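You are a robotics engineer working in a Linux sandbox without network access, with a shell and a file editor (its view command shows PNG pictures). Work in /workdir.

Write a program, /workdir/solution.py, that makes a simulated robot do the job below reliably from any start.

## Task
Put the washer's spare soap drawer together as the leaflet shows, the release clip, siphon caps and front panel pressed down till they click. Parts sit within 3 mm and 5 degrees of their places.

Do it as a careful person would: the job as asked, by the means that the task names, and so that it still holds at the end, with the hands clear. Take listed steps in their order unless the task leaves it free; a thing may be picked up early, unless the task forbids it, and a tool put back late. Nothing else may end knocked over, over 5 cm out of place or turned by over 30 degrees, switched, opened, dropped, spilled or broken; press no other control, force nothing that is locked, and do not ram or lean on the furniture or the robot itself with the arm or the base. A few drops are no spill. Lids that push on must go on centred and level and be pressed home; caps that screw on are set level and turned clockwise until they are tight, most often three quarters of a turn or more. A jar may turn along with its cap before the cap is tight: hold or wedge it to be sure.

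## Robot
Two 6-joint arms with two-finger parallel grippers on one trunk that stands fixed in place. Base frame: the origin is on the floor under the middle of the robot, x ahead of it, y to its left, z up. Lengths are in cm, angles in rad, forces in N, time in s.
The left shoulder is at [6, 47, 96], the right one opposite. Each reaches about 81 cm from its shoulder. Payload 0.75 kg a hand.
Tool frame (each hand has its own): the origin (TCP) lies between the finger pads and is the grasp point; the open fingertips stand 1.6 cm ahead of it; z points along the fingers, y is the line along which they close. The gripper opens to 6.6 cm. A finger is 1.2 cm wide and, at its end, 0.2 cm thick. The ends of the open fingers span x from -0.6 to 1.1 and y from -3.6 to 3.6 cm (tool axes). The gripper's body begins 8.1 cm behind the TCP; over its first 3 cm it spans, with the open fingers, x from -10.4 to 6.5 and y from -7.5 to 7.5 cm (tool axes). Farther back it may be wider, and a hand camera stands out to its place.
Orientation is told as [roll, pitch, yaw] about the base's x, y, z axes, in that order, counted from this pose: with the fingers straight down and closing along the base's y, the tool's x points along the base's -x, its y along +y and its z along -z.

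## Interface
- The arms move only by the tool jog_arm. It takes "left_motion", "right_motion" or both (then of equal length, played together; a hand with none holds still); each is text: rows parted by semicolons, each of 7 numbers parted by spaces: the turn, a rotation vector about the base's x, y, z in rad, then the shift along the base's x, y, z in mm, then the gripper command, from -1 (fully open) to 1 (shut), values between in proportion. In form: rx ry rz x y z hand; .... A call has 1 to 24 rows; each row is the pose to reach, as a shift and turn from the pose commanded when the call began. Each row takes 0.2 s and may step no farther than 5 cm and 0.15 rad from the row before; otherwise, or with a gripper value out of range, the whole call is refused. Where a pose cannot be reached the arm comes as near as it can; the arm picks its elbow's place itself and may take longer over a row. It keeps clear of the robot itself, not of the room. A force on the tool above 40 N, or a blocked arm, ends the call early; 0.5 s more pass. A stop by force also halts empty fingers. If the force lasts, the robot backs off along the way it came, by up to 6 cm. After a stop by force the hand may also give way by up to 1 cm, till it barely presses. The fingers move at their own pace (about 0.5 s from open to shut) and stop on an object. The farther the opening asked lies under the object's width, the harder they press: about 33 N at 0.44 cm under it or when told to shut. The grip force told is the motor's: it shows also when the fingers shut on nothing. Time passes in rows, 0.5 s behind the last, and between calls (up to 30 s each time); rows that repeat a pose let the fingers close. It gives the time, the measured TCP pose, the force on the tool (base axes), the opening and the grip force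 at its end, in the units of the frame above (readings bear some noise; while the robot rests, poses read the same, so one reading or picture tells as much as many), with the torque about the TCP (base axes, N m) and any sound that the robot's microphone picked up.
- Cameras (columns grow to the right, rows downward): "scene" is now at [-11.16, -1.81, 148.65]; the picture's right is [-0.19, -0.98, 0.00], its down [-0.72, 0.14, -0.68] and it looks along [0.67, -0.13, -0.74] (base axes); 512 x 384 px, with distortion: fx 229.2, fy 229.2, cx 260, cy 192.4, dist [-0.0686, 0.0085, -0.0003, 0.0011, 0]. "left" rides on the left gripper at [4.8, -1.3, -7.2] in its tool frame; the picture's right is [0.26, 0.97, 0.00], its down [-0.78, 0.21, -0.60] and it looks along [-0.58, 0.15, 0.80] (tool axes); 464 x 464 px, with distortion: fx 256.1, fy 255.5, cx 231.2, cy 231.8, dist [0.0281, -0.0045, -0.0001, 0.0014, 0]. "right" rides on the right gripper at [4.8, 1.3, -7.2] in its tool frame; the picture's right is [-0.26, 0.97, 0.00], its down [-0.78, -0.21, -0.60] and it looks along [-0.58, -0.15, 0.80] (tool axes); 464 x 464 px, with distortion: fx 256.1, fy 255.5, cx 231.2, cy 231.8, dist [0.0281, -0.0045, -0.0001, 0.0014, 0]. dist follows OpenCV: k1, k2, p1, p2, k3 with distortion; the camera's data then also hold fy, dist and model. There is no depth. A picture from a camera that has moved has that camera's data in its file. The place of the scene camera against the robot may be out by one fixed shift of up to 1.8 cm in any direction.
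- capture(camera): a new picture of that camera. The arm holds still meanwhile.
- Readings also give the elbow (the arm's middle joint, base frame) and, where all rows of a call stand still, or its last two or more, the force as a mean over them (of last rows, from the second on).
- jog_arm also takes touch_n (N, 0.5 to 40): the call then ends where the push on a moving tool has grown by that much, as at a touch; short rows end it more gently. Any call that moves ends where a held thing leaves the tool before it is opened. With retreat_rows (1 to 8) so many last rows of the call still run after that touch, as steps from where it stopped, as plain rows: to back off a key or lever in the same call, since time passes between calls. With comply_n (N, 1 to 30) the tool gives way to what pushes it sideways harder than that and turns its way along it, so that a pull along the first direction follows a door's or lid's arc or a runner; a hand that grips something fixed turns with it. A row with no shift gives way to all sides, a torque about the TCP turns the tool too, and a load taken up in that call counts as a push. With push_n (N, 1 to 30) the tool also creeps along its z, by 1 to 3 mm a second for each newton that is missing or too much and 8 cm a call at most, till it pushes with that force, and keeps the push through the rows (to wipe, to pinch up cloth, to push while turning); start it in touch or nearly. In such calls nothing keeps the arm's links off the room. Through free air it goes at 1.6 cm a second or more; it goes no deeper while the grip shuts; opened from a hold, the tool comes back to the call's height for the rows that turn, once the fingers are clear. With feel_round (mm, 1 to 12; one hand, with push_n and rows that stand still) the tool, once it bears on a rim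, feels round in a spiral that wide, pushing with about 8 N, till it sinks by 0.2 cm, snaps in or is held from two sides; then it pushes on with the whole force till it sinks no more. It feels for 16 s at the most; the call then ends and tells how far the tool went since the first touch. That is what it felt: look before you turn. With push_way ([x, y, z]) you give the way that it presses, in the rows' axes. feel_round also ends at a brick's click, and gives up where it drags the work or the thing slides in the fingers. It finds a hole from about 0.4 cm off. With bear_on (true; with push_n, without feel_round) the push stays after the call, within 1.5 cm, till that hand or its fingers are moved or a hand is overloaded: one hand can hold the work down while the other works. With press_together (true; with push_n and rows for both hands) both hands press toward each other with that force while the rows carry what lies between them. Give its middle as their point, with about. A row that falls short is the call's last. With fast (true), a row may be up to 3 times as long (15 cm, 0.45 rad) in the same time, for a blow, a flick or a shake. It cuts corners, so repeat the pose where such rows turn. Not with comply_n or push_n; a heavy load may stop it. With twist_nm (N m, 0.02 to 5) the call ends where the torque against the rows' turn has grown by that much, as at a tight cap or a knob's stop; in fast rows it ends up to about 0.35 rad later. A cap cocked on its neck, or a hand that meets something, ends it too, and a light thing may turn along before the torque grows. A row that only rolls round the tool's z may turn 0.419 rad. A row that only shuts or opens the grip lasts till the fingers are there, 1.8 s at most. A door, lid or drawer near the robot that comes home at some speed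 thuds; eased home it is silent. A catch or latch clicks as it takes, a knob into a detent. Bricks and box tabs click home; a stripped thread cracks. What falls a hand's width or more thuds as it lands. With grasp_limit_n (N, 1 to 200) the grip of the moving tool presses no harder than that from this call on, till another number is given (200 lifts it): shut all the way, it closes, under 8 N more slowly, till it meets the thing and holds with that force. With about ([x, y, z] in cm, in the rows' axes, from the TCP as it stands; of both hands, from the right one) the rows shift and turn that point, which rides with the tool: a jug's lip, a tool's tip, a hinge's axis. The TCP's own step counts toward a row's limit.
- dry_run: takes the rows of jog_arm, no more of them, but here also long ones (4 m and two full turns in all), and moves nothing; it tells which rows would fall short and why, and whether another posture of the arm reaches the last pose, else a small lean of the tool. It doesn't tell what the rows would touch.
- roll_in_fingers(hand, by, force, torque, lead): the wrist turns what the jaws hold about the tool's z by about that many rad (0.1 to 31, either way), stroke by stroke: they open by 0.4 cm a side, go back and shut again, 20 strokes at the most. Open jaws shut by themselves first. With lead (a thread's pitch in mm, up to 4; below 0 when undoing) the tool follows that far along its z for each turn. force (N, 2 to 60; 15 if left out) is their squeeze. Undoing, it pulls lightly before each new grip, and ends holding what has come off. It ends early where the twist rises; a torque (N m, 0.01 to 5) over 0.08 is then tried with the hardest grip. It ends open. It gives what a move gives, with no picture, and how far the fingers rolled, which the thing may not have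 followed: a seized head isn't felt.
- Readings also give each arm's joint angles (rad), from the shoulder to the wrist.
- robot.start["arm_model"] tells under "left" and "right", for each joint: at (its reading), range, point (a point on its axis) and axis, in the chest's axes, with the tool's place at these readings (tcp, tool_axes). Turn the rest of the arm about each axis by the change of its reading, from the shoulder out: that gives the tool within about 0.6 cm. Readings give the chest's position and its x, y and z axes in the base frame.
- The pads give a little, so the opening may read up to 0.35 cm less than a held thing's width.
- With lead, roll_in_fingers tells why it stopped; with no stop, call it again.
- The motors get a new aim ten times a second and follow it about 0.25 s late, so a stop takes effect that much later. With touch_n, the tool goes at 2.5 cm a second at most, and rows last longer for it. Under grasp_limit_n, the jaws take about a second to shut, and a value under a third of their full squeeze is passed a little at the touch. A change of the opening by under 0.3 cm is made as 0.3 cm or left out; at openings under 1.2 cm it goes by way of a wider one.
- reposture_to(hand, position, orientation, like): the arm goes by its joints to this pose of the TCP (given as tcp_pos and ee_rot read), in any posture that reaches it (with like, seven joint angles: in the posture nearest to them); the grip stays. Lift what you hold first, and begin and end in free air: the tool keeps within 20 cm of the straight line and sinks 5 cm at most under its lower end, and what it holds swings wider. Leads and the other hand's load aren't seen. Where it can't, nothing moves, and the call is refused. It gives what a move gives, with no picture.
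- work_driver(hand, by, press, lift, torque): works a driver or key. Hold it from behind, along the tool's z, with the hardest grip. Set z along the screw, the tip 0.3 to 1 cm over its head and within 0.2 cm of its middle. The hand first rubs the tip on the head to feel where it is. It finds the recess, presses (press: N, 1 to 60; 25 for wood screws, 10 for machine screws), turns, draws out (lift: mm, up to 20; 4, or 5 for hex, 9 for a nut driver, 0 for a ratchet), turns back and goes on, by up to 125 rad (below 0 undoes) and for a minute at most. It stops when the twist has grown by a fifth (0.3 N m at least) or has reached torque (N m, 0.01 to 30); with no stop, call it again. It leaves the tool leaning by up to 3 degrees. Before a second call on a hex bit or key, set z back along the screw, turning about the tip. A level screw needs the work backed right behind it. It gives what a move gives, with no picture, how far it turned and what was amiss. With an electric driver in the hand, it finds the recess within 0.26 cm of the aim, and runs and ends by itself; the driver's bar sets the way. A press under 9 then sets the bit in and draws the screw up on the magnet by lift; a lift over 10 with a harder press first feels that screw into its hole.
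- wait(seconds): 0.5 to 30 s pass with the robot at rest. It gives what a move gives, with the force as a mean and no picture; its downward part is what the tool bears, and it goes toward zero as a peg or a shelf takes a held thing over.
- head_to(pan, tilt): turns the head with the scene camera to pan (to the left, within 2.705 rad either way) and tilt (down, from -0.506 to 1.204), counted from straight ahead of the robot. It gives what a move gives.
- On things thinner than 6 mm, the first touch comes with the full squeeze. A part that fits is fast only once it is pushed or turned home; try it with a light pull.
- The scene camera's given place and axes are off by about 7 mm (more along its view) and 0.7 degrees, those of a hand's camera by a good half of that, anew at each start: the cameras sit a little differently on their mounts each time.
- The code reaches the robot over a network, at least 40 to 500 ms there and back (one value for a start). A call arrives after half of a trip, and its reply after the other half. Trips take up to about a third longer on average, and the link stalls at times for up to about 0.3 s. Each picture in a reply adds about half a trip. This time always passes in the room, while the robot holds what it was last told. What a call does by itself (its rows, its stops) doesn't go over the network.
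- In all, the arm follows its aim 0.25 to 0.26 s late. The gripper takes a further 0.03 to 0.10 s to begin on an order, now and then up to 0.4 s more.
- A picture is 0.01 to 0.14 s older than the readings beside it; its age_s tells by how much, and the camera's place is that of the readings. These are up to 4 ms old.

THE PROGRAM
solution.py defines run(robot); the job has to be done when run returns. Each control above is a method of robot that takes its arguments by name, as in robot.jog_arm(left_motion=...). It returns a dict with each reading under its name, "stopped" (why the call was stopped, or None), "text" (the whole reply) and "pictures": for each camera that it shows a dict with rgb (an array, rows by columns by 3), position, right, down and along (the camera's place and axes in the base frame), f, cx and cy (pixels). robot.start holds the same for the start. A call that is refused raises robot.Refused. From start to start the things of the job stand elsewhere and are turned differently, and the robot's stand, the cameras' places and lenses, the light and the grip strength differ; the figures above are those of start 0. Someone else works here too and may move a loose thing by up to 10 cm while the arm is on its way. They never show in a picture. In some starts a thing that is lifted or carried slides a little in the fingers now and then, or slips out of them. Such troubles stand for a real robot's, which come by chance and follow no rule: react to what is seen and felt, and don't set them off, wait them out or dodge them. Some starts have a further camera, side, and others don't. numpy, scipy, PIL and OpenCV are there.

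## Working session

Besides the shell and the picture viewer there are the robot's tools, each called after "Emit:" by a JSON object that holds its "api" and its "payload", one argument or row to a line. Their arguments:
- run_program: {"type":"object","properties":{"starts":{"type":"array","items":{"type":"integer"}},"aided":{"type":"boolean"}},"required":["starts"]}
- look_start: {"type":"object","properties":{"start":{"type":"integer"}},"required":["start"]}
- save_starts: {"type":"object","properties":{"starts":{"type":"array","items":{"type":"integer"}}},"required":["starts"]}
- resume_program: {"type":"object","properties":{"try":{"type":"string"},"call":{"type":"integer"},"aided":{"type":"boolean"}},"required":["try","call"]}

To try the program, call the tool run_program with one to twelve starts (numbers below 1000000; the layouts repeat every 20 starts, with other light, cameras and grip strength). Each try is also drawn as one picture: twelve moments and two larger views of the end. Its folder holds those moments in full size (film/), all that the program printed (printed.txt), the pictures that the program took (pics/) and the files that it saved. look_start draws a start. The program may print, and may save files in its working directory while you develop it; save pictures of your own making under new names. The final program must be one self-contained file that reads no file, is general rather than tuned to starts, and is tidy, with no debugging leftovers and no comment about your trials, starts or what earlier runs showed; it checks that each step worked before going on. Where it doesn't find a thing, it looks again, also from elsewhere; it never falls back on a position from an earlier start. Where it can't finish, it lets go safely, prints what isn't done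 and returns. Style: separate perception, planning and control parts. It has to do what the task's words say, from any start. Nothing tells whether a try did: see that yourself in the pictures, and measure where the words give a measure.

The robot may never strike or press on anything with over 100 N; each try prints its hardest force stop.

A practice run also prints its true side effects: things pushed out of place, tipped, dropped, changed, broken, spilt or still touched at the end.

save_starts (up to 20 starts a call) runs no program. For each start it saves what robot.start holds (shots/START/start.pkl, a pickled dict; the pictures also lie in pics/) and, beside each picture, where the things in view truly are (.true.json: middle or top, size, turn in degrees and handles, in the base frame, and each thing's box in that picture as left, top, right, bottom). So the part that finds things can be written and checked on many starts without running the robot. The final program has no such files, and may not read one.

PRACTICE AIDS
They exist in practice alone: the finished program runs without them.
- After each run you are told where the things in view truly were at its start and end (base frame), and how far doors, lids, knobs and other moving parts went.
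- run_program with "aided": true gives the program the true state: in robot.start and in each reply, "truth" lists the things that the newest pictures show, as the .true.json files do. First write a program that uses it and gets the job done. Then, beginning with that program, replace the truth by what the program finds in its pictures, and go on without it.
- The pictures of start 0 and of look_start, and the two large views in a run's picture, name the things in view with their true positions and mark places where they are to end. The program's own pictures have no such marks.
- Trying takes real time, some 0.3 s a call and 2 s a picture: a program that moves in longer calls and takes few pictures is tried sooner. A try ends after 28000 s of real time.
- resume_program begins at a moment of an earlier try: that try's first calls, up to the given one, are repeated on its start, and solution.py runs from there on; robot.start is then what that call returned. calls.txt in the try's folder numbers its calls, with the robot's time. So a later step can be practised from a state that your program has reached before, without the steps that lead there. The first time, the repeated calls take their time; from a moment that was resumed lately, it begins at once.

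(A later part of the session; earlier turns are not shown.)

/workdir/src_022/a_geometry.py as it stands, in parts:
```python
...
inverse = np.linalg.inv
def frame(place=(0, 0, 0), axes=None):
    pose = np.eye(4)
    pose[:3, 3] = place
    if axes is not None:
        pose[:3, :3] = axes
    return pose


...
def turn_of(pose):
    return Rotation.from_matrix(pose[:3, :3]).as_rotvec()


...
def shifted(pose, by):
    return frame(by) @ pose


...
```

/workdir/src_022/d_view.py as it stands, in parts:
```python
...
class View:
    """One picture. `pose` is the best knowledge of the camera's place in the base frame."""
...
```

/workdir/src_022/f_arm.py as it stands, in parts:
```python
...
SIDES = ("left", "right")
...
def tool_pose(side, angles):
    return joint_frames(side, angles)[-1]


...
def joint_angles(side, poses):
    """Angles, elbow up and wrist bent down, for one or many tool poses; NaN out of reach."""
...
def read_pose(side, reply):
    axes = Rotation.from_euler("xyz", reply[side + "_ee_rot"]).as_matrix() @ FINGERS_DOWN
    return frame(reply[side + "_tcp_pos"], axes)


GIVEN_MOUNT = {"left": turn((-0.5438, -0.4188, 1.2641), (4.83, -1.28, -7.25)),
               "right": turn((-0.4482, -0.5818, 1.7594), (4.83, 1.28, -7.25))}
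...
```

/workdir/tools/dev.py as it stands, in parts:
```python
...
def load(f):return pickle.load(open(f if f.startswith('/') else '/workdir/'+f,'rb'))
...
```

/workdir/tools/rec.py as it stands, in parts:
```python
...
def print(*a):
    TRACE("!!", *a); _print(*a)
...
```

```bash
cd /workdir && awk '/^softener insert/{p=1} p' runs/022_start98/trace.txt | cut -c1-150 | head -150
```

```text
softener insert [('l', 10, 4.3), ('l', 10, 4.3)] t 284.0
# 127 pic
  confirm 0.85 1.14 363 [-0.05  0.01  0.08]
   settle 2 0.7
    [-0.09  0.1   2.96] 0 [-3.3  3.8  1.3]
    [-0.18  0.12  2.41] 0 [-2.3  2.   1.7]
    [-0.18  0.1   1.9 ] 0 [-2.8  3.5  2.7]
    [-0.2   0.1   1.35] 0 [-4.5  3.5  3.4]
    [-0.19  0.1   0.81] 0 [-6.6  5.   2.2]
    [-0.11  0.03  0.34] 0.03 [-6.4  4.4  3.2]
    [-0.04 -0.01 -0.03] 0 [-6.1  4.2  2.6]
  grasp [-0.04 -0.01 -0.03] opening 4.18 4.3
# 138 pic
  taken 0.81 [ 0.12 -0.17  0.06]
# 141 pic
  held 0.83 21 21 [-0.    0.   -0.01] [ 0.38  0.13 -0.03]
  body 0.63 274 [-0.11  0.11 -0.02] [ 0. -0.  0.]
  miss [ 0.34 -0.46  6.08] [ 0.19 -0.11  0.1 ]
   settle 1 0.7
# 143 pic
  held 0.79 18 18 [ 0.  0. -0.] [ 0.05  0.03 -0.03]
  body 0.64 242 [0.   0.   0.04] [0. 0. 0.]
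  miss [ 0.33 -0.4   4.07] [ 0.04  0.08 -0.09]
    [-0.03  0.02  2.89] 0.23 [-6.   6.2  4.2]
    [ 0.08 -0.15  2.92] 0.76 [-3.6  3.4  9.1]
# 147 pic
  held 0.78 18 18 [0. 0. 0.] [-0.08  0.01 -0.03]
  body 0.69 222 [-0.01  0.01 -0.03] [-0.  0.  0.]
  miss [ 0.39 -0.18  3.75] [ 0.43  0.03 -0.14]
  blocked
   settle 3 0.7
# 152 pic
  held 0.79 18 19 [-0.  0. -0.] [-0.02  0.1  -0.04]
  body 0.66 243 [-0.13  0.1   0.01] [0. 0. 0.]
  miss [ 0.37 -0.24  4.29] [ 0.21 -0.06  0.1 ]
   settle 1 0.2
# 154 pic
  held 0.78 18 18 [-0.   -0.   -0.03] [-2.63  0.16 -0.95]
  body 0.67 249 [ 0.02 -0.01  0.  ] [ 0. -0.  0.]
  miss [ 0.36 -0.51  4.01] [-2.64  0.02 -0.89]
   settle 1 0.9
# 156 pic
  held 0.78 18 18 [-0.   -0.   -0.02] [-2.45 -0.02 -0.26]
  body 0.67 250 [ 0.02 -0.01 -0.01] [ 0. -0.  0.]
  miss [ 0.31 -0.45  4.12] [-2.23 -0.07 -0.3 ]
    [-0.12  0.13  2.75] 0 [-1.8  2.2  4.5]
    [-0.02  0.01  2.77] 0.52 [-8.6  9.   9. ]
    [ 0.03 -0.05  1.91] 0.16 [ 1.  -0.8  3.6]
    [ 0.16 -0.19  1.87] 0.62 [ 1.8 -0.3  6.8]
# 162 pic
  held 0.77 17 17 [0.   0.   0.01] [-0.11  0.21 -0.09]
  body 0.66 195 [-0.23  0.12  0.02] [-0.  0. -0.]
  miss [0.42 0.13 2.69] [-1.56  0.06  0.19]
  blocked
   settle 1 0.8
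# 165 pic
  held 0.79 18 18 [0.   0.   0.01] [-0.07 -0.01 -0.09]
  body 0.66 244 [ 0.04 -0.03 -0.02] [ 0. -0.  0.]
  miss [ 0.28 -0.33  4.31] [-0.17 -0.25 -0.3 ]
    [0.03 0.04 2.96] 0.03 [ 0.4 -1.8  3.2]
    [ 0.08 -0.08  2.95] 0.52 [-3.   3.2  7.8]
    [-0.01  0.02  2.  ] 0.07 [ 0.8 -0.3  3.1]
    [ 0.02 -0.02  1.72] 0.29 [ 1.8 -1.1  5.6]
    [ 0.13 -0.16  1.75] 0.81 [-0.4  0.8  9.7]
# 172 pic
  held 0.75 17 17 [ 0. -0.  0.] [-0.17  0.11  0.01]
  body 0.63 185 [-0.25  0.13  0.01] [-0.  0.  0.]
  miss [0.41 0.16 2.59] [ 0.47 -0.27 -0.04]
  blocked
   settle 2 0.7
# 176 pic
  held 0.79 18 18 [0.   0.   0.01] [-0.01 -0.19 -0.03]
  body 0.67 242 [ 0.04 -0.01 -0.  ] [ 0. -0.  0.]
  miss [ 0.31 -0.37  4.16] [-0.21 -0.28 -0.06]
    [-0.09  0.05  2.94] 0.14 [-0.5  0.   3. ]
    [ 0.02 -0.07  2.97] 0.66 [-4.4  5.6  8.2]
# 180 pic
  held 0.75 16 16 [ 0.  0. -0.] [ 0.12 -0.15  0.01]
  body 0.68 236 [-0.1   0.05  0.  ] [-0. -0.  0.]
  miss [ 0.3  -0.18  3.76] [ 0.11 -0.33 -0.16]
  blocked
!! softener insert: the softener insert does not go in
# 184 pic
  held 0.81 19 19 [-0.   -0.   -0.01] [-0.23  0.34  0.01]
   settle 1 0.7
    [ 0.07 -0.03  0.93] 0 [ 3.  -0.6  3.1]
    [ 0.04 -0.02  0.45] 0.02 [ 2.  -1.   2.7]
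    [ 0.08 -0.04  0.22] 0.24 [ 0.3 -0.9  5.9]
    [ 0.1  -0.06  0.23] 0.46 [-2.6  2.1  9.1]
    [ 0.19 -0.14  0.26] 0.72 [-1.8  1.5 10. ]
  down [ 0.19 -0.14  0.26]
softener insert [('l', 20, 4.3), ('l', 20, 4.3)] t 404.2
# 196 pic
  confirm 0.76 1.05 474 [-0.25 -0.08  0.02]
   settle 1 0.6
    [ 0.01 -0.03  3.01] 0 [ 2.9 -1.8  2.3]
    [-0.02 -0.07  2.54] 0.03 [ 1.  -1.7  2.5]
    [ 0.03 -0.08  2.14] 0.13 [ 2.6 -1.   3.9]
    [ 0.03 -0.03  1.62] 0.11 [ 2.  -1.2  2.6]
    [ 0.   -0.02  1.02] 0.02 [ 1.1 -1.5  2.5]
    [ 0.01 -0.01  0.52] 0.01 [ 1.2 -0.4  3. ]
    [ 0.   -0.01  0.07] 0.06 [ 0.6 -0.6  1.9]
  grasp [ 0.   -0.01  0.07] opening 4.14 4.3
# 206 pic
  taken 0.64 [0.06 0.04 0.  ]
# 209 pic
  held 0.62 37 37 [-0.01  0.   -0.01] [-0.01 -0.34  0.03]
  body 0.69 432 [-0.01  0.14 -0.02] [ 0. -0.  0.]
  miss [0.31 0.12 6.19] [-0.37 -0.18  0.32]
   settle 1 0.7
# 211 pic
  held 0.6 33 33 [ 0. -0. -0.] [-0.01 -0.01  0.  ]
  body 0.62 403 [-0.01  0.02  0.02] [ 0. -0.  0.]
  miss [0.05 0.22 4.3 ] [-0.04 -0.02  0.07]
    [0.03 0.08 2.73] 0 [-1.4  2.3  2.9]
    [0.09 0.01 2.36] 0.13 [ 1.4 -1.9  3.2]
    [ 0.1  -0.01  1.86] 0.13 [ 2.3 -2.   3.5]
    [ 0.15 -0.05  1.54] 0.31 [ 3.2 -3.6  5. ]
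    [ 0.28 -0.18  1.45] 0.72 [ 4.4 -4.9  9. ]
# 218 pic
  held 0.71 40 41 [0.   0.   0.01] [0.66 0.12 0.02]
  body 0.61 393 [ 0.01  0.   -0.02] [ 0. -0.  0.]
  miss [0.11 0.56 2.48] [ 1.44 -0.03  0.05]
  blocked
   settle 1 0.2
# 221 pic
  held 0.62 36 36 [-0.01  0.    0.  ] [-0.07 -0.13  0.  ]
  body 0.63 410 [ 0.01 -0.    0.01] [ 0. -0.  0.]
  miss [0.12 0.15 4.31] [ 0.1  -0.21 -0.04]
    [-0.02 -0.03  2.88] 0.06 [ 2.3 -2.1  3.2]
    [-0.03 -0.02  2.4 ] 0.08 [ 2.1 -1.9  4.1]
    [-0.04 -0.02  1.81] 0 [ 2.5 -2.9  2.6]
    [-0.   -0.07  1.41] 0.1 [ 0.3 -1.5  3.1]
    [-0.01 -0.    0.79] 0 [-0.9 -0.3  3.2]
    [ 0.02 -0.06  0.36] 0.07 [0.2 0.  2.8]
    [-0.    0.01 -0.03] 0.04 [ 2.4 -2.3  2.6]
# 230 pic
  held 0.71 38 38 [ 0. -0.  0.] [ 0.08  0.11 -0.  ]
  body 0.54 556 [ 0.11 -0.16  0.02] [0. 0. 0.]
  miss [0.02 0.01 0.95] [ 0.02 -0.37 -0.15]
  clicked False drop 0.75
# 233 pic
  body 0.64 851 [-0.03 -0.01 -0.05] [-0. -0.  0.]
  fits [ -0.01   0.84 158.41  -0.01   0.84 158.41]
  seating softener insert [ 0.08 -0.01 -0.01] 0.6
bleach insert [('r', 10, 0.3), ('r', 10, 0.3)] t 467.4
# 236 pic
  confirm 0.7 0.98 449 [ 0.01 -0.03  0.02]
   settle 1 0.8
    [0.09 0.06 3.15] 0.01 [0.7 0.5 2.8]
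```

```bash
cd /workdir && cat tools/rp.py tools/rec.py; cat src/f_arm.py; cat tools/tt.py
```

```text
"""replay(dir, patch=None, src=None): runs the recorded solution (or src) against the recorded replies; returns its namespace"""
import pickle,sys,glob,os,re,traceback,io,contextlib
os.environ['OMP_NUM_THREADS']='1'
import numpy as np,cv2
class End(BaseException):pass
class Fake:
    class Refused(Exception):pass
    def __init__(s,log,upto):s.log=log;s.start=log[0][2];s.i=0;s.upto=upto
    def __getattr__(s,name):
        def call(**k):
            s.i+=1
            if s.i>=min(len(s.log),s.upto) :raise End('end at %d'%s.i)
            if s.log[s.i][0]!=name:raise End(f'diverged at {s.i}: {name} vs {s.log[s.i][0]}')
            if isinstance(s.log[s.i][2],str):raise s.Refused(s.log[s.i][2])
            return s.log[s.i][2]
        return call
def replay(d,patch=None,src=False,upto=10**9,quiet=True):
    d=glob.glob('/workdir/runs/'+d)[0]
    code=''.join(open(f).read() for f in sorted(glob.glob('/workdir/src/*.py'))) if src else open(d+'/solution.py').read().split('# ---- development only')[0]
    ns={'TRACE':(lambda *a:None) if quiet else print,'SAY':(lambda *a:None) if quiet else print};exec(compile(code,'sol','exec'),ns);f=Fake(pickle.load(open(d+'/rec.pkl','rb')),upto);ns['fake']=f
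    J=ns['Job'];i0=J.__init__
    def init(s,r):i0(s,r);ns['job']=s
    J.__init__=init
    if patch:patch(ns)
    np.set_printoptions(precision=2,suppress=True,linewidth=200)
    if quiet:ns['print']=lambda *a,**k:None
    try:ns['run'](f)
    except (End,Exception) as e:
        tb=e.__traceback__;ns['frames']={}
        while tb:ns['frames'][tb.tb_frame.f_code.co_name]=tb.tb_frame.f_locals;tb=tb.tb_next
        print('replay:',repr(e))
    return ns
def overlay(ns,view,items,z=2,crop=None,title=''):
    im=view.rgb[:,:,::-1].copy();im[view.blocked]*=0.8
    im=np.clip((im/np.percentile(im,99))**0.8*230,0,255)
    im=cv2.resize(im.astype(np.uint8),None,fx=z,fy=z,interpolation=cv2.INTER_CUBIC);allp=[]
    for k,(sh,T) in enumerate(items):
        px=ns['seen_edges'](view,sh,T,[o for j,o in enumerate(items) if j!=k])[1];allp.append(px)
        for u,v in px:cv2.circle(im,(int(((u+.5)*z-.5)*16),int(((v+.5)*z-.5)*16)),11,[(255,255,0),(0,255,255),(255,0,255),(0,0,255)][min(k,3)],-1,cv2.LINE_AA,4)
    if crop:
        c=np.array(crop[1:]) if len(crop)>1 else (allp[0].min(0)+allp[0].max(0))/2 if len(allp[0]) else np.array([232,232])
        im=cv2.getRectSubPix(im,(int(crop[0]*z),)*2,tuple(np.round(c*z)-.5))
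    cv2.putText(im,title,(5,16),0,.5,(0,255,255),1);return im
def sheet(ims,cols,out='/workdir/v/a.png'):
    ims=list(ims)
    while len(ims)%cols:ims.append(ims[0]*0)
    cv2.imwrite(out,np.vstack([np.hstack(ims[i:i+cols]) for i in range(0,len(ims),cols)]))


# ---- development only: records every call and reply
import pickle as _pickle, time as _time, traceback as _tb
np.set_printoptions(precision=2, suppress=True, linewidth=200)
class _Rec:
    def __init__(s, robot):
        s._r = robot; s.start = robot.start; s.Refused = robot.Refused; s.log = [("start", {}, robot.start)]
    def __getattr__(s, name):
        def call(**k):
            try:
                o = getattr(s._r, name)(**k)
            except s.Refused as e:
                s.log.append((name, k, str(e))); raise
            s.log.append((name, k, o))
            if o.get("heard") or o.get("stopped") or "out of reach" in o["text"]: TRACE("#", len(s.log) - 1, name, o.get("heard"), o.get("stopped"), "out of reach" in o["text"])
            if name == "capture": TRACE("#", len(s.log) - 1, "pic")
            return o
        return call
_run = run
def run(robot):
    r = _Rec(robot); t = _time.process_time()
    try:
        _run(r)
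    except Exception:
        print(_tb.format_exc()[-1500:])
    finally:
        _pickle.dump(r.log, open("rec.pkl", "wb"))
        print("calls", len(r.log), "pics", sum(n == "capture" for n, _, _ in r.log), "cpu %.0f" % (_time.process_time() - t))
_lines = []
def TRACE(*a):
    _lines.append(" ".join(str(x) for x in a))
def SAY(*a):
    TRACE(*a)
_print = print
def print(*a):
    TRACE("!!", *a); _print(*a)
_run2 = run
def run(robot):
    try:
        _run2(robot)
    finally:
        open("trace.txt", "w").write("\n".join(_lines))


# ======================================================================================
# The arms' kinematics. Angles: waist, shoulder, elbow, forearm roll, wrist pitch, wrist roll
# ======================================================================================

SIDES = ("left", "right")
SHOULDER = {"left": np.array([6.0, 47, 96]), "right": np.array([6.0, -47, 96])}
UPPER_ARM, FOREARM, HAND = np.array([5.955, 0, 30]), 30.0, 19.97
JOINT_AXES = np.array([Z, Y, Y, Z, Y, Z])
JOINT_STEPS = np.array([0 * Z, 0 * Z, UPPER_ARM, FOREARM * Z, 0 * Z, 0 * Z])
FINGERS_DOWN = np.diag([-1.0, 1, -1])


def joint_frames(side, angles):
    """The frame of each joint, and last that of the tool."""
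    frames = [frame(SHOULDER[side])]
    for axis, step, angle in zip(JOINT_AXES, JOINT_STEPS, angles):
        frames.append(frames[-1] @ turn(axis * angle, step))
    return np.array(frames[1:] + [frames[-1] @ frame(HAND * Z)])


def tool_pose(side, angles):
    return joint_frames(side, angles)[-1]


def jacobian(frames, point):
    """Turn of the tool and shift of a point that rides on it, per radian of each joint."""
    axes = np.einsum("nij,nj->ni", frames[:6, :3, :3], JOINT_AXES)
    return np.c_[axes, np.cross(axes, point - frames[:6, :3, 3])].T


def joint_angles(side, poses):
    """Angles, elbow up and wrist bent down, for one or many tool poses; NaN out of reach."""
    axes = poses[..., :3, :3]
    x, y, z = np.moveaxis(poses[..., :3, 3] - HAND * axes[..., 2] - SHOULDER[side], -1, 0)
    upper, crook = np.linalg.norm(UPPER_ARM), np.arctan2(UPPER_ARM[0], UPPER_ARM[2])
    cosine = (x * x + y * y + z * z - upper ** 2 - FOREARM ** 2) / (2 * upper * FOREARM)
    bend = np.arccos(np.where(np.abs(cosine) <= 1, cosine, np.nan))
    waist = np.arctan2(y, x)
    lean = np.arctan2(np.hypot(x, y), z) - np.arctan2(FOREARM * np.sin(bend), upper + FOREARM * np.cos(bend))
    out = np.stack([np.cos(waist), np.sin(waist), 0 * x], axis=-1)
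    cos, sin = np.cos(lean + bend)[..., None], np.sin(lean + bend)[..., None]
    wrist = np.stack([cos * out - sin * Z, np.cross(Z, out), sin * out + cos * Z], axis=-2) @ axes
    return np.stack([waist, lean - crook, bend + crook, np.arctan2(wrist[..., 1, 2], wrist[..., 0, 2]),
                     np.arccos(np.clip(wrist[..., 2, 2], -1, 1)),
                     np.arctan2(wrist[..., 2, 1], -wrist[..., 2, 0])], axis=-1)


def mirror(side):
    """The signs with which the robot tells these angles."""
    return np.array([-1, 1, 1, -1, 1, -1] if side == "left" else [1] * 6)


def read_angles(side, reply):
    return np.delete(reply[side + "_joint angles"], 2) * mirror(side)


def read_pose(side, reply):
    axes = Rotation.from_euler("xyz", reply[side + "_ee_rot"]).as_matrix() @ FINGERS_DOWN
    return frame(reply[side + "_tcp_pos"], axes)


GIVEN_MOUNT = {"left": turn((-0.5438, -0.4188, 1.2641), (4.83, -1.28, -7.25)),
               "right": turn((-0.4482, -0.5818, 1.7594), (4.83, 1.28, -7.25))}


class ArmModel:
    """Where a hand truly is at given joint readings. Its errors are: the six joints' zeros,
    the turn and shift of the arm's foot, and the turn and shift of the hand on its wrist."""

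    SPREAD = np.array([0.04] * 6 + [0.007] * 3 + [0.5] * 3 + [0.004] * 3 + [0.1] * 3)

    def __init__(self, side, mount, errors=np.zeros(18)):
        self.side, self.mount, self.errors = side, mount, errors
        self.zeros = errors[:6]
        self.foot = turn(errors[6:9], errors[9:12] + SHOULDER[side]) @ frame(-SHOULDER[side])
        self.wrist = turn(errors[12:15], errors[15:])

    def frames(self, angles):
        return self.foot @ joint_frames(self.side, angles + self.zeros)

    def tool(self, angles):
        return self.frames(angles)[-1] @ self.wrist

    def camera(self, angles):
        return self.tool(angles) @ self.mount

    def angles(self, poses):
        return joint_angles(self.side, inverse(self.foot) @ poses @ inverse(self.wrist)) - self.zeros


def calibrate(models, sightings, table):
    """Fits the arms' errors, the table's height and the body's places on it to sightings:
    (side, joint angles, the body's pose in the camera's frame, a label for its place).
    Returns the arms' models, the table's height and the body's pose for each label."""
    places = {label: models[side].camera(angles) @ seen for side, angles, seen, label in sightings}
    start = np.concatenate([models[side].errors for side in SIDES] + [[table]] +
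                           [(*pose[:2, 3], heading(pose[:3, 0])) for pose in places.values()])
    expected = np.r_[np.zeros(36), start[36:]]
    spread = np.r_[ArmModel.SPREAD, ArmModel.SPREAD, 3, np.full(3 * len(places), 10)]

    def unpack(values):
        arms = {side: ArmModel(side, models[side].mount, errors) for side, errors in zip(SIDES, values[:36].reshape(2, -1))}
        poses = [turn(Z * yaw, (x, y, values[36])) for x, y, yaw in values[37:].reshape(-1, 3)]
        return arms, values[36], dict(zip(places, poses))

    def misfit(values):
        arms, _, poses = unpack(values)
        errors = [inverse(poses[label]) @ arms[side].camera(angles) @ seen for side, angles, seen, label in sightings]
        return np.ravel([np.r_[cv2.Rodrigues(error[:3, :3])[0][:, 0] / 0.0025, error[:3, 3] / 0.04] for error in errors])

    values, prior = start, np.diag(spread ** -2.0)
    for _ in range(3):
        now = misfit(values)
        slopes = np.array([(misfit(values + 1e-4 * nudge) - now) / 1e-4 for nudge in np.eye(len(values))]).T
        weights = np.ones(len(now))
        for _ in range(6):
            step = np.linalg.solve(slopes.T * weights @ slopes + prior, prior @ (expected - values) - slopes.T @ (weights * now))
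            weights = np.repeat(1 / (1 + np.mean((now + slopes @ step).reshape(-1, 6) ** 2, axis=1) / 4), 6)
        values = values + step
    return unpack(values)
"""tt.py run from to name... : truth at captures"""
import sys,pickle
L=pickle.load(open(f'/workdir/runs/{sys.argv[1]}/rec.pkl','rb'))
for j in range(int(sys.argv[2]),int(sys.argv[3])):
    n,k,o=L[j]
    if n=='capture':print(j,' | '.join(f"{t['name'][-6:]} {t['centre']} y{t['yaw']:.0f} t{t['tilt']}" for t in o['truth'] if any(s in t['name'] for s in sys.argv[4:])))
```

```bash
cd /workdir && for r in runs/022_start*; do echo $r $(grep "miss" $r/trace.txt | awk '{gsub(/\[|\]/," "); if ($4>2.9 && $4<5.5) printf "(%s,%s)", $2,$3}' | cut -c1-200); done
```

```text
runs/022_start66 (0.03,-0.01)(-0.1,-0.02)(-0.09,-0.08)(0.01,-0.25)(0.01,0.04)(-0.05,0.03)(-0.02,-0.06)(0.06,-0.02)(-0.22,0.)(-0.07,0.16)(-0.06,0.01)(0.1,-0.04)(-0.01,-0.19)(-0.05,0.)(-0.16,-0.23)
runs/022_start69 (-0.01,-0.03)(-0.06,0.06)(-0.05,0.09)(0.03,0.01)(0.16,-0.05)(0.01,-0.03)(-0.15,0.11)(-0.02,0.02)(0.08,-0.1)
runs/022_start73 (-0.03,0.06)(-0.01,-0.1)(-0.04,0.04)(0.07,0.01)(-0.,-0.01)(0.04,0.03)(0.1,-0.12)(-0.08,0.02)(0.01,0.05)(-0.03,-0.05)(0.,0.02)(0.11,-0.12)(-0.08,-0.1)
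runs/022_start77 (-0.02,-0.06)(-0.18,-0.14)(0.13,0.05)(0.03,-0.14)(0.02,-0.05)(-0.02,0.01)(0.09,0.01)(0.03,0.03)(-0.04,-0.16)(0.07,-0.01)(-0.,-0.07)
runs/022_start80 (0.02,0.03)(-0.29,0.05)(0.03,0.)(0.01,-0.)(-0.11,0.13)(-0.02,0.05)(-0.01,-0.15)(0.01,0.03)(-0.02,-0.09)
runs/022_start81 (-0.11,-0.01)(0.04,-0.02)(-0.18,0.17)(-0.01,0.03)(0.07,0.13)(-0.01,0.07)(0.07,0.2)(0.06,-0.02)(-0.11,0.13)(0.01,0.01)(0.02,-0.07)(0.03,-0.08)
runs/022_start87 (-0.03,0.07)(0.03,-0.04)(-0.06,0.01)(-0.06,0.06)(0.23,-0.)(0.02,0.01)(0.05,-0.18)(-0.02,-0.03)(0.03,-0.09)
runs/022_start88 (-0.03,0.06)(-0.05,-0.2)(0.07,-0.)(-0.03,-0.01)(0.17,0.02)(0.04,0.03)(0.1,0.03)(-0.,0.06)(-0.02,-0.09)
runs/022_start93 (0.05,-0.05)(-0.07,-0.14)(-0.04,0.05)(-0.13,0.05)(-0.01,0.07)(-0.1,0.03)(0.,-0.09)(-0.07,-0.01)(-0.07,-0.1)
runs/022_start95 (0.02,0.01)(0.15,-0.1)(0.04,0.04)(0.,-0.02)(0.19,0.12)(-0.01,-0.01)(-0.27,0.16)(0.,0.01)(0.01,-0.18)(0.02,-0.06)
runs/022_start98 (0.27,0.04)(0.11,0.28)(0.17,0.6)(0.06,0.22)(0.01,0.01)(0.33,-0.4)(0.39,-0.18)(0.37,-0.24)(0.36,-0.51)(0.31,-0.45)(0.28,-0.33)(0.31,-0.37)(0.3,-0.18)(0.05,0.22)(0.12,0.15)(0.01,0.04)(-0.07,0.03)(-0.07,
runs/022_start99 (0.02,-0.08)(0.17,-0.17)(0.03,-0.11)(-0.01,-0.04)(-0.06,0.02)(0.07,0.39)(0.05,-0.04)(-0.04,0.05)(-0.04,-0.04)(0.02,-0.16)(-0.03,-0.1)
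```

```bash
cd /workdir && cat > /tmp/t40.py <<'EOF'
import sys,pickle,glob
exec(''.join(open(f).read() for f in sorted(glob.glob('/workdir/src/*.py'))))
np.set_printoptions(precision=2,suppress=True,linewidth=200)
L=pickle.load(open(f'/workdir/runs/{sys.argv[1]}/rec.pkl','rb'))
st=L[0][2]
off={s:st['pictures'][s]['position']-(read_pose(s,st)@GIVEN_MOUNT[s])[:3,3] for s in SIDES}
last=st
for j,(n,k,o) in enumerate(L):
    if n=='capture':
        s=k['camera'];v=View(o['pictures'][s])
        q=joint_angles(s,shifted(v.pose,-off[s])@inverse(GIVEN_MOUNT[s]));q0=joint_angles(s,read_pose(s,last))
        nxt=None
        if int(sys.argv[2])<=j<int(sys.argv[3]):print(j,s,'dq mrad',(q-q0)*1e3,'dp',(tool_pose(s,q)-tool_pose(s,q0))[:3,3],'keys' if 'left_tcp_pos' in o else '',o.get('time_s'),last['time_s'],q0)
    elif isinstance(o,dict) and 'left_tcp_pos' in o:last=o
EOF
python3 /tmp/t40.py 022_start98 60 240
```

```text
64 left dq mrad [ 4.85 -7.07  3.89 -0.55 -2.24  5.35] dp [0.11 0.22 0.27]  None 188.4 [-0.63  0.79  1.4   0.88  0.8  -1.69]
67 left dq mrad [ -0.88  14.19 -37.01  -2.93  22.57   2.38] dp [ 0.18 -0.23  0.27]  None 194.8 [-0.73  0.98  0.79  0.15  0.73 -0.34]
71 left dq mrad [ -0.69  13.2  -33.94  -4.03  20.19   4.16] dp [ 0.19 -0.23  0.23]  None 203.2 [-0.73  1.    0.82  0.17  0.68 -0.35]
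76 left dq mrad [ -0.67   9.98 -29.25  -4.45  17.65   4.53] dp [ 0.17 -0.22  0.29]  None 209.3 [-0.73  1.01  0.82  0.18  0.64 -0.36]
79 left dq mrad [ -1.03  10.77 -29.44  -4.89  19.8    4.72] dp [ 0.13 -0.22  0.22]  None 214.1 [-0.73  0.99  0.84  0.17  0.65 -0.35]
88 left dq mrad [ -0.99  11.84 -33.21  -3.71  21.51   2.89] dp [ 0.18 -0.23  0.27]  None 225.2 [-0.73  1.06  0.81  0.18  0.63 -0.37]
93 left dq mrad [ -2.23   9.82 -29.15  -0.4   18.62  -0.57] dp [ 0.11 -0.26  0.3 ]  None 232.2 [-0.73  1.01  0.8   0.14  0.71 -0.33]
96 right dq mrad [-0.26 -0.24 -0.46 -1.24  0.11  0.47] dp [ 0.02 -0.03  0.02]  None 243.0 [0.36 1.01 0.9  0.48 1.06 1.78]
106 right dq mrad [ 0.    2.22 -4.46 -1.96  2.26  2.21] dp [ 0.04 -0.   -0.01]  None 256.6 [0.36 1.08 0.9  0.49 1.   1.75]
109 right dq mrad [ 0.16  1.39 -3.38 -1.44  3.02  1.67] dp [0.01 0.   0.01]  None 262.3 [0.62 1.01 0.82 0.2  0.86 2.59]
113 right dq mrad [ 0.34  1.04 -2.06 -1.    2.31 -0.26] dp [-0.01  0.01 -0.01]  None 270.7 [0.62 1.04 0.83 0.22 0.82 2.58]
117 right dq mrad [-0.51  0.31 -2.11  0.74  3.59 -1.61] dp [-0.   -0.02  0.03]  None 275.6 [0.62 1.06 0.83 0.21 0.81 2.58]
123 right dq mrad [-0.12 -1.04  1.1   0.2  -0.27 -0.72] dp [-0.   -0.01  0.03]  None 284.0 [0.62 1.02 0.82 0.19 0.87 2.59]
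127 left dq mrad [ -9.52  -8.09  14.4    1.67  -6.84 -11.61] dp [-0.48 -0.15  0.01]  None 300.8 [-0.64  0.47  1.79  0.11  0.78  2.41]
138 left dq mrad [ -9.09  -6.48  12.84  -0.35  -6.03 -10.4 ] dp [-0.47 -0.17 -0.  ]  None 317.9 [-0.64  0.56  1.79  0.13  0.7   2.39]
141 left dq mrad [ -7.5  -17.47  34.05  -0.35 -17.26  -6.2 ] dp [-0.54 -0.08 -0.01]  None 324.0 [-0.84  0.93  0.8   0.02  1.29  2.81]
143 left dq mrad [ -6.72 -16.38  32.02   0.13 -16.95  -5.95] dp [-0.48 -0.06  0.  ]  None 327.3 [-0.84  0.96  0.81  0.02  1.26  2.81]
147 left dq mrad [ -6.36 -14.56  28.99   0.06 -14.39  -7.21] dp [-0.47 -0.05 -0.02]  None 332.2 [-0.84  0.96  0.81  0.02  1.24  2.81]
152 left dq mrad [ -6.78 -16.35  32.45   0.08 -15.72  -7.06] dp [-0.51 -0.03 -0.02]  None 342.2 [-0.84  0.95  0.82  0.02  1.25  2.81]
154 left dq mrad [ -6.98 -14.73  29.58   0.59 -15.32  -8.58] dp [-0.48 -0.06 -0.03]  None 345.7 [-0.84  0.94  0.83  0.02  1.24  2.81]
156 left dq mrad [ -6.3  -12.65  26.81  -0.09 -14.86  -7.01] dp [-0.46 -0.05 -0.07]  None 349.0 [-0.85  0.9   0.92  0.04  1.15  2.78]
162 left dq mrad [ -7.25 -12.14  23.73   1.7  -11.44  -8.08] dp [-0.48 -0.07  0.  ]  None 356.4 [-0.85  0.92  0.93  0.04  1.11  2.77]
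165 left dq mrad [-6.58 -9.88 19.84  0.79 -9.87 -6.73] dp [-0.44 -0.07 -0.02]  None 361.6 [-0.85  0.86  1.01  0.05  1.06  2.77]
172 left dq mrad [ -7.16 -10.47  21.58   1.42 -12.4   -8.78] dp [-0.46 -0.09 -0.03]  None 370.2 [-0.85  0.88  1.03  0.05  1.01  2.77]
176 left dq mrad [ -7.    -9.76  20.85   0.85 -12.43  -8.01] dp [-0.45 -0.1  -0.05]  None 377.8 [-0.85  0.84  1.04  0.05  1.05  2.77]
180 left dq mrad [ -7.12 -11.96  23.59   2.62 -13.02  -8.68] dp [-0.46 -0.05 -0.01]  None 382.4 [-0.85  0.85  1.04  0.05  1.04  2.77]
184 left dq mrad [ -7.93  -8.5   18.83   3.31  -8.56 -12.31] dp [-0.46 -0.18 -0.07]  None 390.0 [-0.58  0.79  1.21  0.14  0.97  2.41]
196 left dq mrad [ 1.29  1.41 -5.74 -1.22  3.38  1.29] dp [0.1  0.01 0.09]  None 413.9 [-0.56  0.87  1.06  0.21  0.96 -0.74]
206 left dq mrad [ 1.58  1.67 -7.   -2.91  3.75  3.88] dp [ 0.13 -0.01  0.1 ]  None 428.0 [-0.57  0.92  1.09  0.22  0.88 -0.76]
209 left dq mrad [ -0.96  11.34 -25.34  -0.43  14.1   -1.21] dp [ 0.1 -0.2  0.1]  None 434.2 [-0.84  0.92  0.83  0.08  1.1  -0.38]
211 left dq mrad [ -0.7   10.06 -20.8    0.8   12.12  -5.88] dp [ 0.1  -0.14  0.03]  None 437.6 [-0.84  0.93  0.87  0.09  1.04 -0.37]
218 left dq mrad [ -0.92   8.41 -20.34  -0.77  11.7    0.83] dp [ 0.09 -0.19  0.11]  None 446.3 [-0.84  0.96  0.88  0.1   0.98 -0.39]
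221 left dq mrad [ -0.32   9.38 -21.41  -2.15  11.39   1.24] dp [ 0.1  -0.19  0.09]  None 451.4 [-0.84  0.94  0.86  0.08  1.05 -0.37]
230 left dq mrad [ -1.02   9.18 -22.98  -0.8   12.57   0.14] dp [ 0.12 -0.23  0.14]  None 463.0 [-0.84  0.99  0.88  0.08  0.98 -0.38]
233 left dq mrad [ -1.44   9.75 -23.91   0.62  13.13  -1.12] dp [ 0.11 -0.22  0.15]  None 467.4 [-0.84  0.94  0.85  0.07  1.07 -0.37]
236 right dq mrad [-0.1   0.36 -0.22 -0.99  0.29 -0.28] dp [ 0.01 -0.02 -0.01]  None 477.9 [ 0.79  0.63  1.49  0.    0.88 -0.38]
```

```bash
cd /workdir && cat > /tmp/t41.py <<'EOF'
import sys,pickle,glob
exec(''.join(open(f).read() for f in sorted(glob.glob('/workdir/src/*.py'))))
np.set_printoptions(precision=2,suppress=True,linewidth=200)
for run in sorted(glob.glob('/workdir/runs/'+sys.argv[1])):
  L=pickle.load(open(run+'/rec.pkl','rb'))
  st=L[0][2]
  off={s:st['pictures'][s]['position']-(read_pose(s,st)@GIVEN_MOUNT[s])[:3,3] for s in SIDES}
  last=st;D={s:[] for s in SIDES}
  for j,(n,k,o) in enumerate(L):
    if n=='capture':
        s=k['camera'];p=o['pictures'][s];P=frame(p['position'],np.array([p['right'],p['down'],p['along']]).T)
        D[s].append((read_pose(s,last),P))
    elif isinstance(o,dict) and 'left_tcp_pos' in o:last=o
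  for s in SIDES:
    A=np.concatenate([np.c_[np.eye(3),T[:3,:3]] for T,P in D[s]]);b=np.concatenate([P[:3,3]-(T@GIVEN_MOUNT[s])[:3,3] for T,P in D[s]])
    x=np.linalg.lstsq(A,b,rcond=None)[0];r=(b-A@x).reshape(-1,3)
    rot=np.array([turn_of(inverse(T@GIVEN_MOUNT[s])@P) for T,P in D[s]])*1e3
    print(run[-8:],s[0],'off',off[s],'base',x[:3],'tool',x[3:],'res',r.std(0),'rot',np.median(rot,0),rot.std(0))
  del L
EOF
python3 /tmp/t41.py '022*'
```

```text
_start66 l off [0.07 0.11 0.05] base [0.03 0.09 0.08] tool [ 0.01 -0.    0.01] res [0.02 0.02 0.03] rot [ 0.18 -0.25 -0.13] [1.16 1.55 1.26]
_start66 r off [-0.02 -0.05  0.06] base [ 0.01 -0.05  0.06] tool [ 0.    0.   -0.01] res [0.02 0.03 0.04] rot [-0.42  0.1  -0.36] [1.71 1.31 1.59]
_start69 l off [ 0.09 -0.07  0.08] base [ 0.08 -0.09  0.09] tool [-0.    0.    0.01] res [0.01 0.02 0.02] rot [ 0.37 -0.44  1.11] [0.93 0.82 0.61]
_start69 r off [-0.08  0.02  0.1 ] base [-0.06  0.03  0.1 ] tool [0. 0. 0.] res [0.02 0.02 0.02] rot [-0.35 -0.78  0.45] [0.71 1.13 0.51]
_start73 l off [-0.05 -0.1   0.09] base [-0.04 -0.11  0.08] tool [ 0. -0.  0.] res [0.02 0.02 0.02] rot [0.02 0.14 0.63] [0.7  0.88 0.64]
_start73 r off [0.01 0.06 0.08] base [-0.    0.08  0.08] tool [-0.   -0.   -0.02] res [0.02 0.03 0.02] rot [-1.02 -0.62  0.03] [1.03 1.   1.14]
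_start77 l off [-0.07  0.08  0.09] base [-0.08  0.07  0.1 ] tool [0.   0.01 0.01] res [0.02 0.01 0.01] rot [ 0.58 -0.3   0.77] [0.84 0.68 0.76]
_start77 r off [0.07 0.01 0.07] base [ 0.06 -0.02  0.1 ] tool [-0.   -0.    0.02] res [0.02 0.02 0.04] rot [-0.47 -0.16  0.27] [1.29 1.54 1.55]
_start80 l off [-0.11  0.07  0.09] base [-0.1   0.07  0.1 ] tool [0.   0.   0.01] res [0.02 0.02 0.02] rot [ 0.36  0.12 -0.1 ] [0.79 1.   1.04]
_start80 r off [ 0.07 -0.01  0.08] base [ 0.08 -0.01  0.12] tool [0.01 0.   0.02] res [0.01 0.01 0.02] rot [-0.62 -0.28 -0.47] [0.81 0.88 0.87]
_start81 l off [ 0.12 -0.02  0.12] base [0.12 0.01 0.1 ] tool [-0.    0.01  0.01] res [0.02 0.02 0.02] rot [ 0.46 -0.66  0.74] [1.12 1.2  1.06]
_start81 r off [-0.04 -0.04  0.1 ] base [-0.05 -0.02  0.09] tool [-0.    0.01 -0.01] res [0.02 0.02 0.02] rot [-0.37 -0.72  0.93] [0.86 0.88 0.86]
_start87 l off [-0.04  0.14  0.09] base [-0.02  0.14  0.11] tool [ 0.   -0.    0.01] res [0.01 0.02 0.03] rot [0.39 0.21 0.18] [0.72 0.86 0.8 ]
_start87 r off [ 0.05 -0.07  0.13] base [ 0.06 -0.07  0.14] tool [0.01 0.   0.01] res [0.02 0.02 0.03] rot [-0.29 -0.31 -0.53] [1.32 1.09 0.98]
_start88 l off [0.12 0.12 0.13] base [0.11 0.09 0.12] tool [-0.    0.    0.02] res [0.02 0.02 0.02] rot [-0.38  0.31  0.39] [1.89 1.33 1.27]
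_start88 r off [-0.03 -0.08  0.09] base [-0.03 -0.07  0.12] tool [ 0.   -0.    0.01] res [0.02 0.02 0.03] rot [-0.94  0.37 -0.35] [1.81 1.18 0.84]
_start93 l off [0.   0.15 0.07] base [-0.03  0.13  0.1 ] tool [-0.02  0.01  0.03] res [0.02 0.01 0.02] rot [-0.31 -0.19  0.33] [1.58 1.56 0.98]
_start93 r off [ 0.05 -0.08  0.14] base [ 0.06 -0.05  0.1 ] tool [ 0.01  0.   -0.  ] res [0.01 0.02 0.02] rot [-1.3   0.02 -0.98] [1.92 1.21 1.08]
_start95 l off [-0.06  0.12  0.11] base [-0.09  0.12  0.12] tool [0.   0.01 0.01] res [0.02 0.01 0.02] rot [-0.29 -0.04  0.64] [1.15 1.13 1.19]
_start95 r off [ 0.07 -0.02  0.12] base [ 0.08 -0.03  0.14] tool [-0.01 -0.    0.01] res [0.01 0.01 0.01] rot [ 0.33  0.97 -0.44] [1.17 1.1  0.82]
_start98 l off [ 0.16  0.05 -0.33] base [-0.09 -0.03  0.06] tool [-0.27  0.07  0.38] res [0.02 0.02 0.03] rot [ 0.13  0.47 -0.34] [0.85 1.   1.17]
_start98 r off [0.03 0.05 0.07] base [0.04 0.04 0.08] tool [ 0.   -0.    0.01] res [0.02 0.02 0.02] rot [ 0.11  0.04 -0.79] [1.03 0.82 0.72]
_start99 l off [-0.12 -0.03  0.09] base [-0.11 -0.03  0.08] tool [0.01 0.   0.  ] res [0.02 0.01 0.03] rot [0.1  0.34 0.03] [1.07 1.   0.86]
_start99 r off [0.04 0.04 0.11] base [0.05 0.06 0.09] tool [ 0.   -0.01  0.  ] res [0.02 0.02 0.02] rot [-0.08  0.18 -1.17] [1.53 1.13 0.92]
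```

```bash
cd /workdir && cat > /tmp/t42.py <<'EOF'
import sys,pickle,glob
exec(''.join(open(f).read() for f in sorted(glob.glob('/workdir/src/*.py'))))
np.set_printoptions(precision=2,suppress=True,linewidth=200)
for run in sorted(glob.glob('/workdir/runs/'+sys.argv[1])):
  L=pickle.load(open(run+'/rec.pkl','rb'))
  st=L[0][2]
  if run.endswith('98'):print(st.keys(),st['pictures']['left'].keys(),st['text'][:1500]); print([ (k,v) for k,v in st['pictures']['left'].items() if k!='rgb'])
  last=st;D={s:[] for s in SIDES}
  for j,(n,k,o) in enumerate(L):
    if n=='capture':
        s=k['camera'];p=o['pictures'][s];P=frame(p['position'],np.array([p['right'],p['down'],p['along']]).T)
        D[s].append((read_pose(s,last),P))
    elif isinstance(o,dict) and 'left_tcp_pos' in o:last=o
  for s in SIDES:
    A=np.concatenate([np.c_[np.eye(3),T[:3,:3]] for T,P in D[s]]);b=np.concatenate([P[:3,3]-(T@GIVEN_MOUNT[s])[:3,3] for T,P in D[s]])
    x=np.linalg.lstsq(A,b,rcond=None)[0];r=np.linalg.norm((b-A@x).reshape(-1,3),axis=1)
    rot=np.linalg.norm([turn_of(inverse(T@GIVEN_MOUNT[s])@P) for T,P in D[s]],axis=1)*1e3
    print(run[-8:],s[0],np.percentile(r,[50,90,100]),np.percentile(rot,[50,90,100]))
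  del L
EOF
python3 /tmp/t42.py '022*'
```

```text
_start66 l [0.03 0.06 0.12] [1.68 2.86 7.92]
_start66 r [0.03 0.09 0.16] [2.05 3.96 6.94]
_start69 l [0.03 0.04 0.08] [1.67 2.4  3.46]
_start69 r [0.03 0.04 0.04] [1.77 2.57 2.78]
_start73 l [0.03 0.05 0.09] [1.24 2.17 3.5 ]
_start73 r [0.02 0.05 0.1 ] [1.8  2.57 5.32]
_start77 l [0.02 0.04 0.05] [1.2  2.33 2.58]
_start77 r [0.03 0.09 0.13] [1.63 4.51 8.25]
_start80 l [0.03 0.05 0.08] [1.39 1.89 5.61]
_start80 r [0.02 0.04 0.05] [1.34 2.16 3.73]
_start81 l [0.03 0.05 0.07] [1.89 3.12 4.38]
_start81 r [0.03 0.05 0.07] [1.95 2.55 2.99]
_start87 l [0.02 0.05 0.08] [1.41 1.8  3.1 ]
_start87 r [0.03 0.05 0.17] [1.38 3.6  4.9 ]
_start88 l [0.03 0.05 0.05] [2.4  3.73 5.57]
_start88 r [0.03 0.06 0.1 ] [2.28 3.22 3.93]
_start93 l [0.03 0.05 0.07] [2.25 3.24 3.88]
_start93 r [0.03 0.04 0.05] [2.66 3.88 4.03]
_start95 l [0.02 0.04 0.05] [1.93 2.76 4.61]
_start95 r [0.02 0.03 0.04] [1.99 2.61 2.79]
dict_keys(['stopped', 'text', 'time_s', 'left_tcp_pos', 'left_ee_rot', 'left_ft_force', 'left_ft_torque', 'left_width', 'left_grasp_force', 'left_joint angles', 'left_elbow', 'right_tcp_pos', 'right_ee_rot', 'right_ft_force', 'right_ft_torque', 'right_width', 'right_grasp_force', 'right_joint angles', 'right_elbow', 'chest position', 'chest axes', 'head pan, tilt', 'truth', 'pictures', 'arm_model']) dict_keys(['position', 'right', 'down', 'along', 'f', 'cx', 'cy', 'fy', 'dist', 'model', 'age_s', 'rgb']) time_s: 0.0
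left_tcp_pos: [34.15, 8.57, 100.19]
left_ee_rot: [0.014, 0.011, -0.003]
left_ft_force: [0.7, 0.2, 0.2]
left_ft_torque: [-0.06, -0.02, 0.0]
left_width: 6.61
left_grasp_force: 0.1
left_joint angles: [0.939, 0.435, 0.0, 1.155, 0.0, 1.571, 0.934]
left_elbow: [16.7, 32.5, 120.7]
right_tcp_pos: [42.05, -30.84, 102.31]
right_ee_rot: [-0.007, 0.014, 0.002]
right_ft_force: [0.4, -0.4, 1.4]
right_ft_torque: [0.04, 0.02, -0.04]
right_width: 6.61
right_grasp_force: 0.1
right_joint angles: [0.422, 0.134, 0.0, 1.525, 0.0, 1.497, 0.419]
right_elbow: [15.08, -42.88, 124.91]
chest position: [0.01, 0.01, 96.01]
chest axes: [[1.0, 0.0, 0.0], [0.0, 1.0, 0.0], [0.0, 0.0, 1.0]]
head pan, tilt: [0.016, 0.969]
[('position', array([ 29.56,   7.25, 107.14])), ('right', array([-0.25,  0.97,  0.02])), ('down', array([0.78, 0.19, 0.59])), ('along', array([ 0.57,  0.16, -0.81])), ('f', 256.1), ('cx', 231.2), ('cy', 231.8), ('fy', 255.5), ('dist', array([ 0.03, -0.  , -0.  ,  0.  ,  0.  ])), ('model', 'radial'), ('age_s', 0.051)]
_start98 l [0.03 0.06 0.08] [1.44 2.16 5.87]
_start98 r [0.03 0.05 0.09] [1.49 2.12 3.08]
_start99 l [0.02 0.05 0.16] [1.63 2.5  3.23]
_start99 r [0.03 0.04 0.05] [1.97 3.81 5.61]
```

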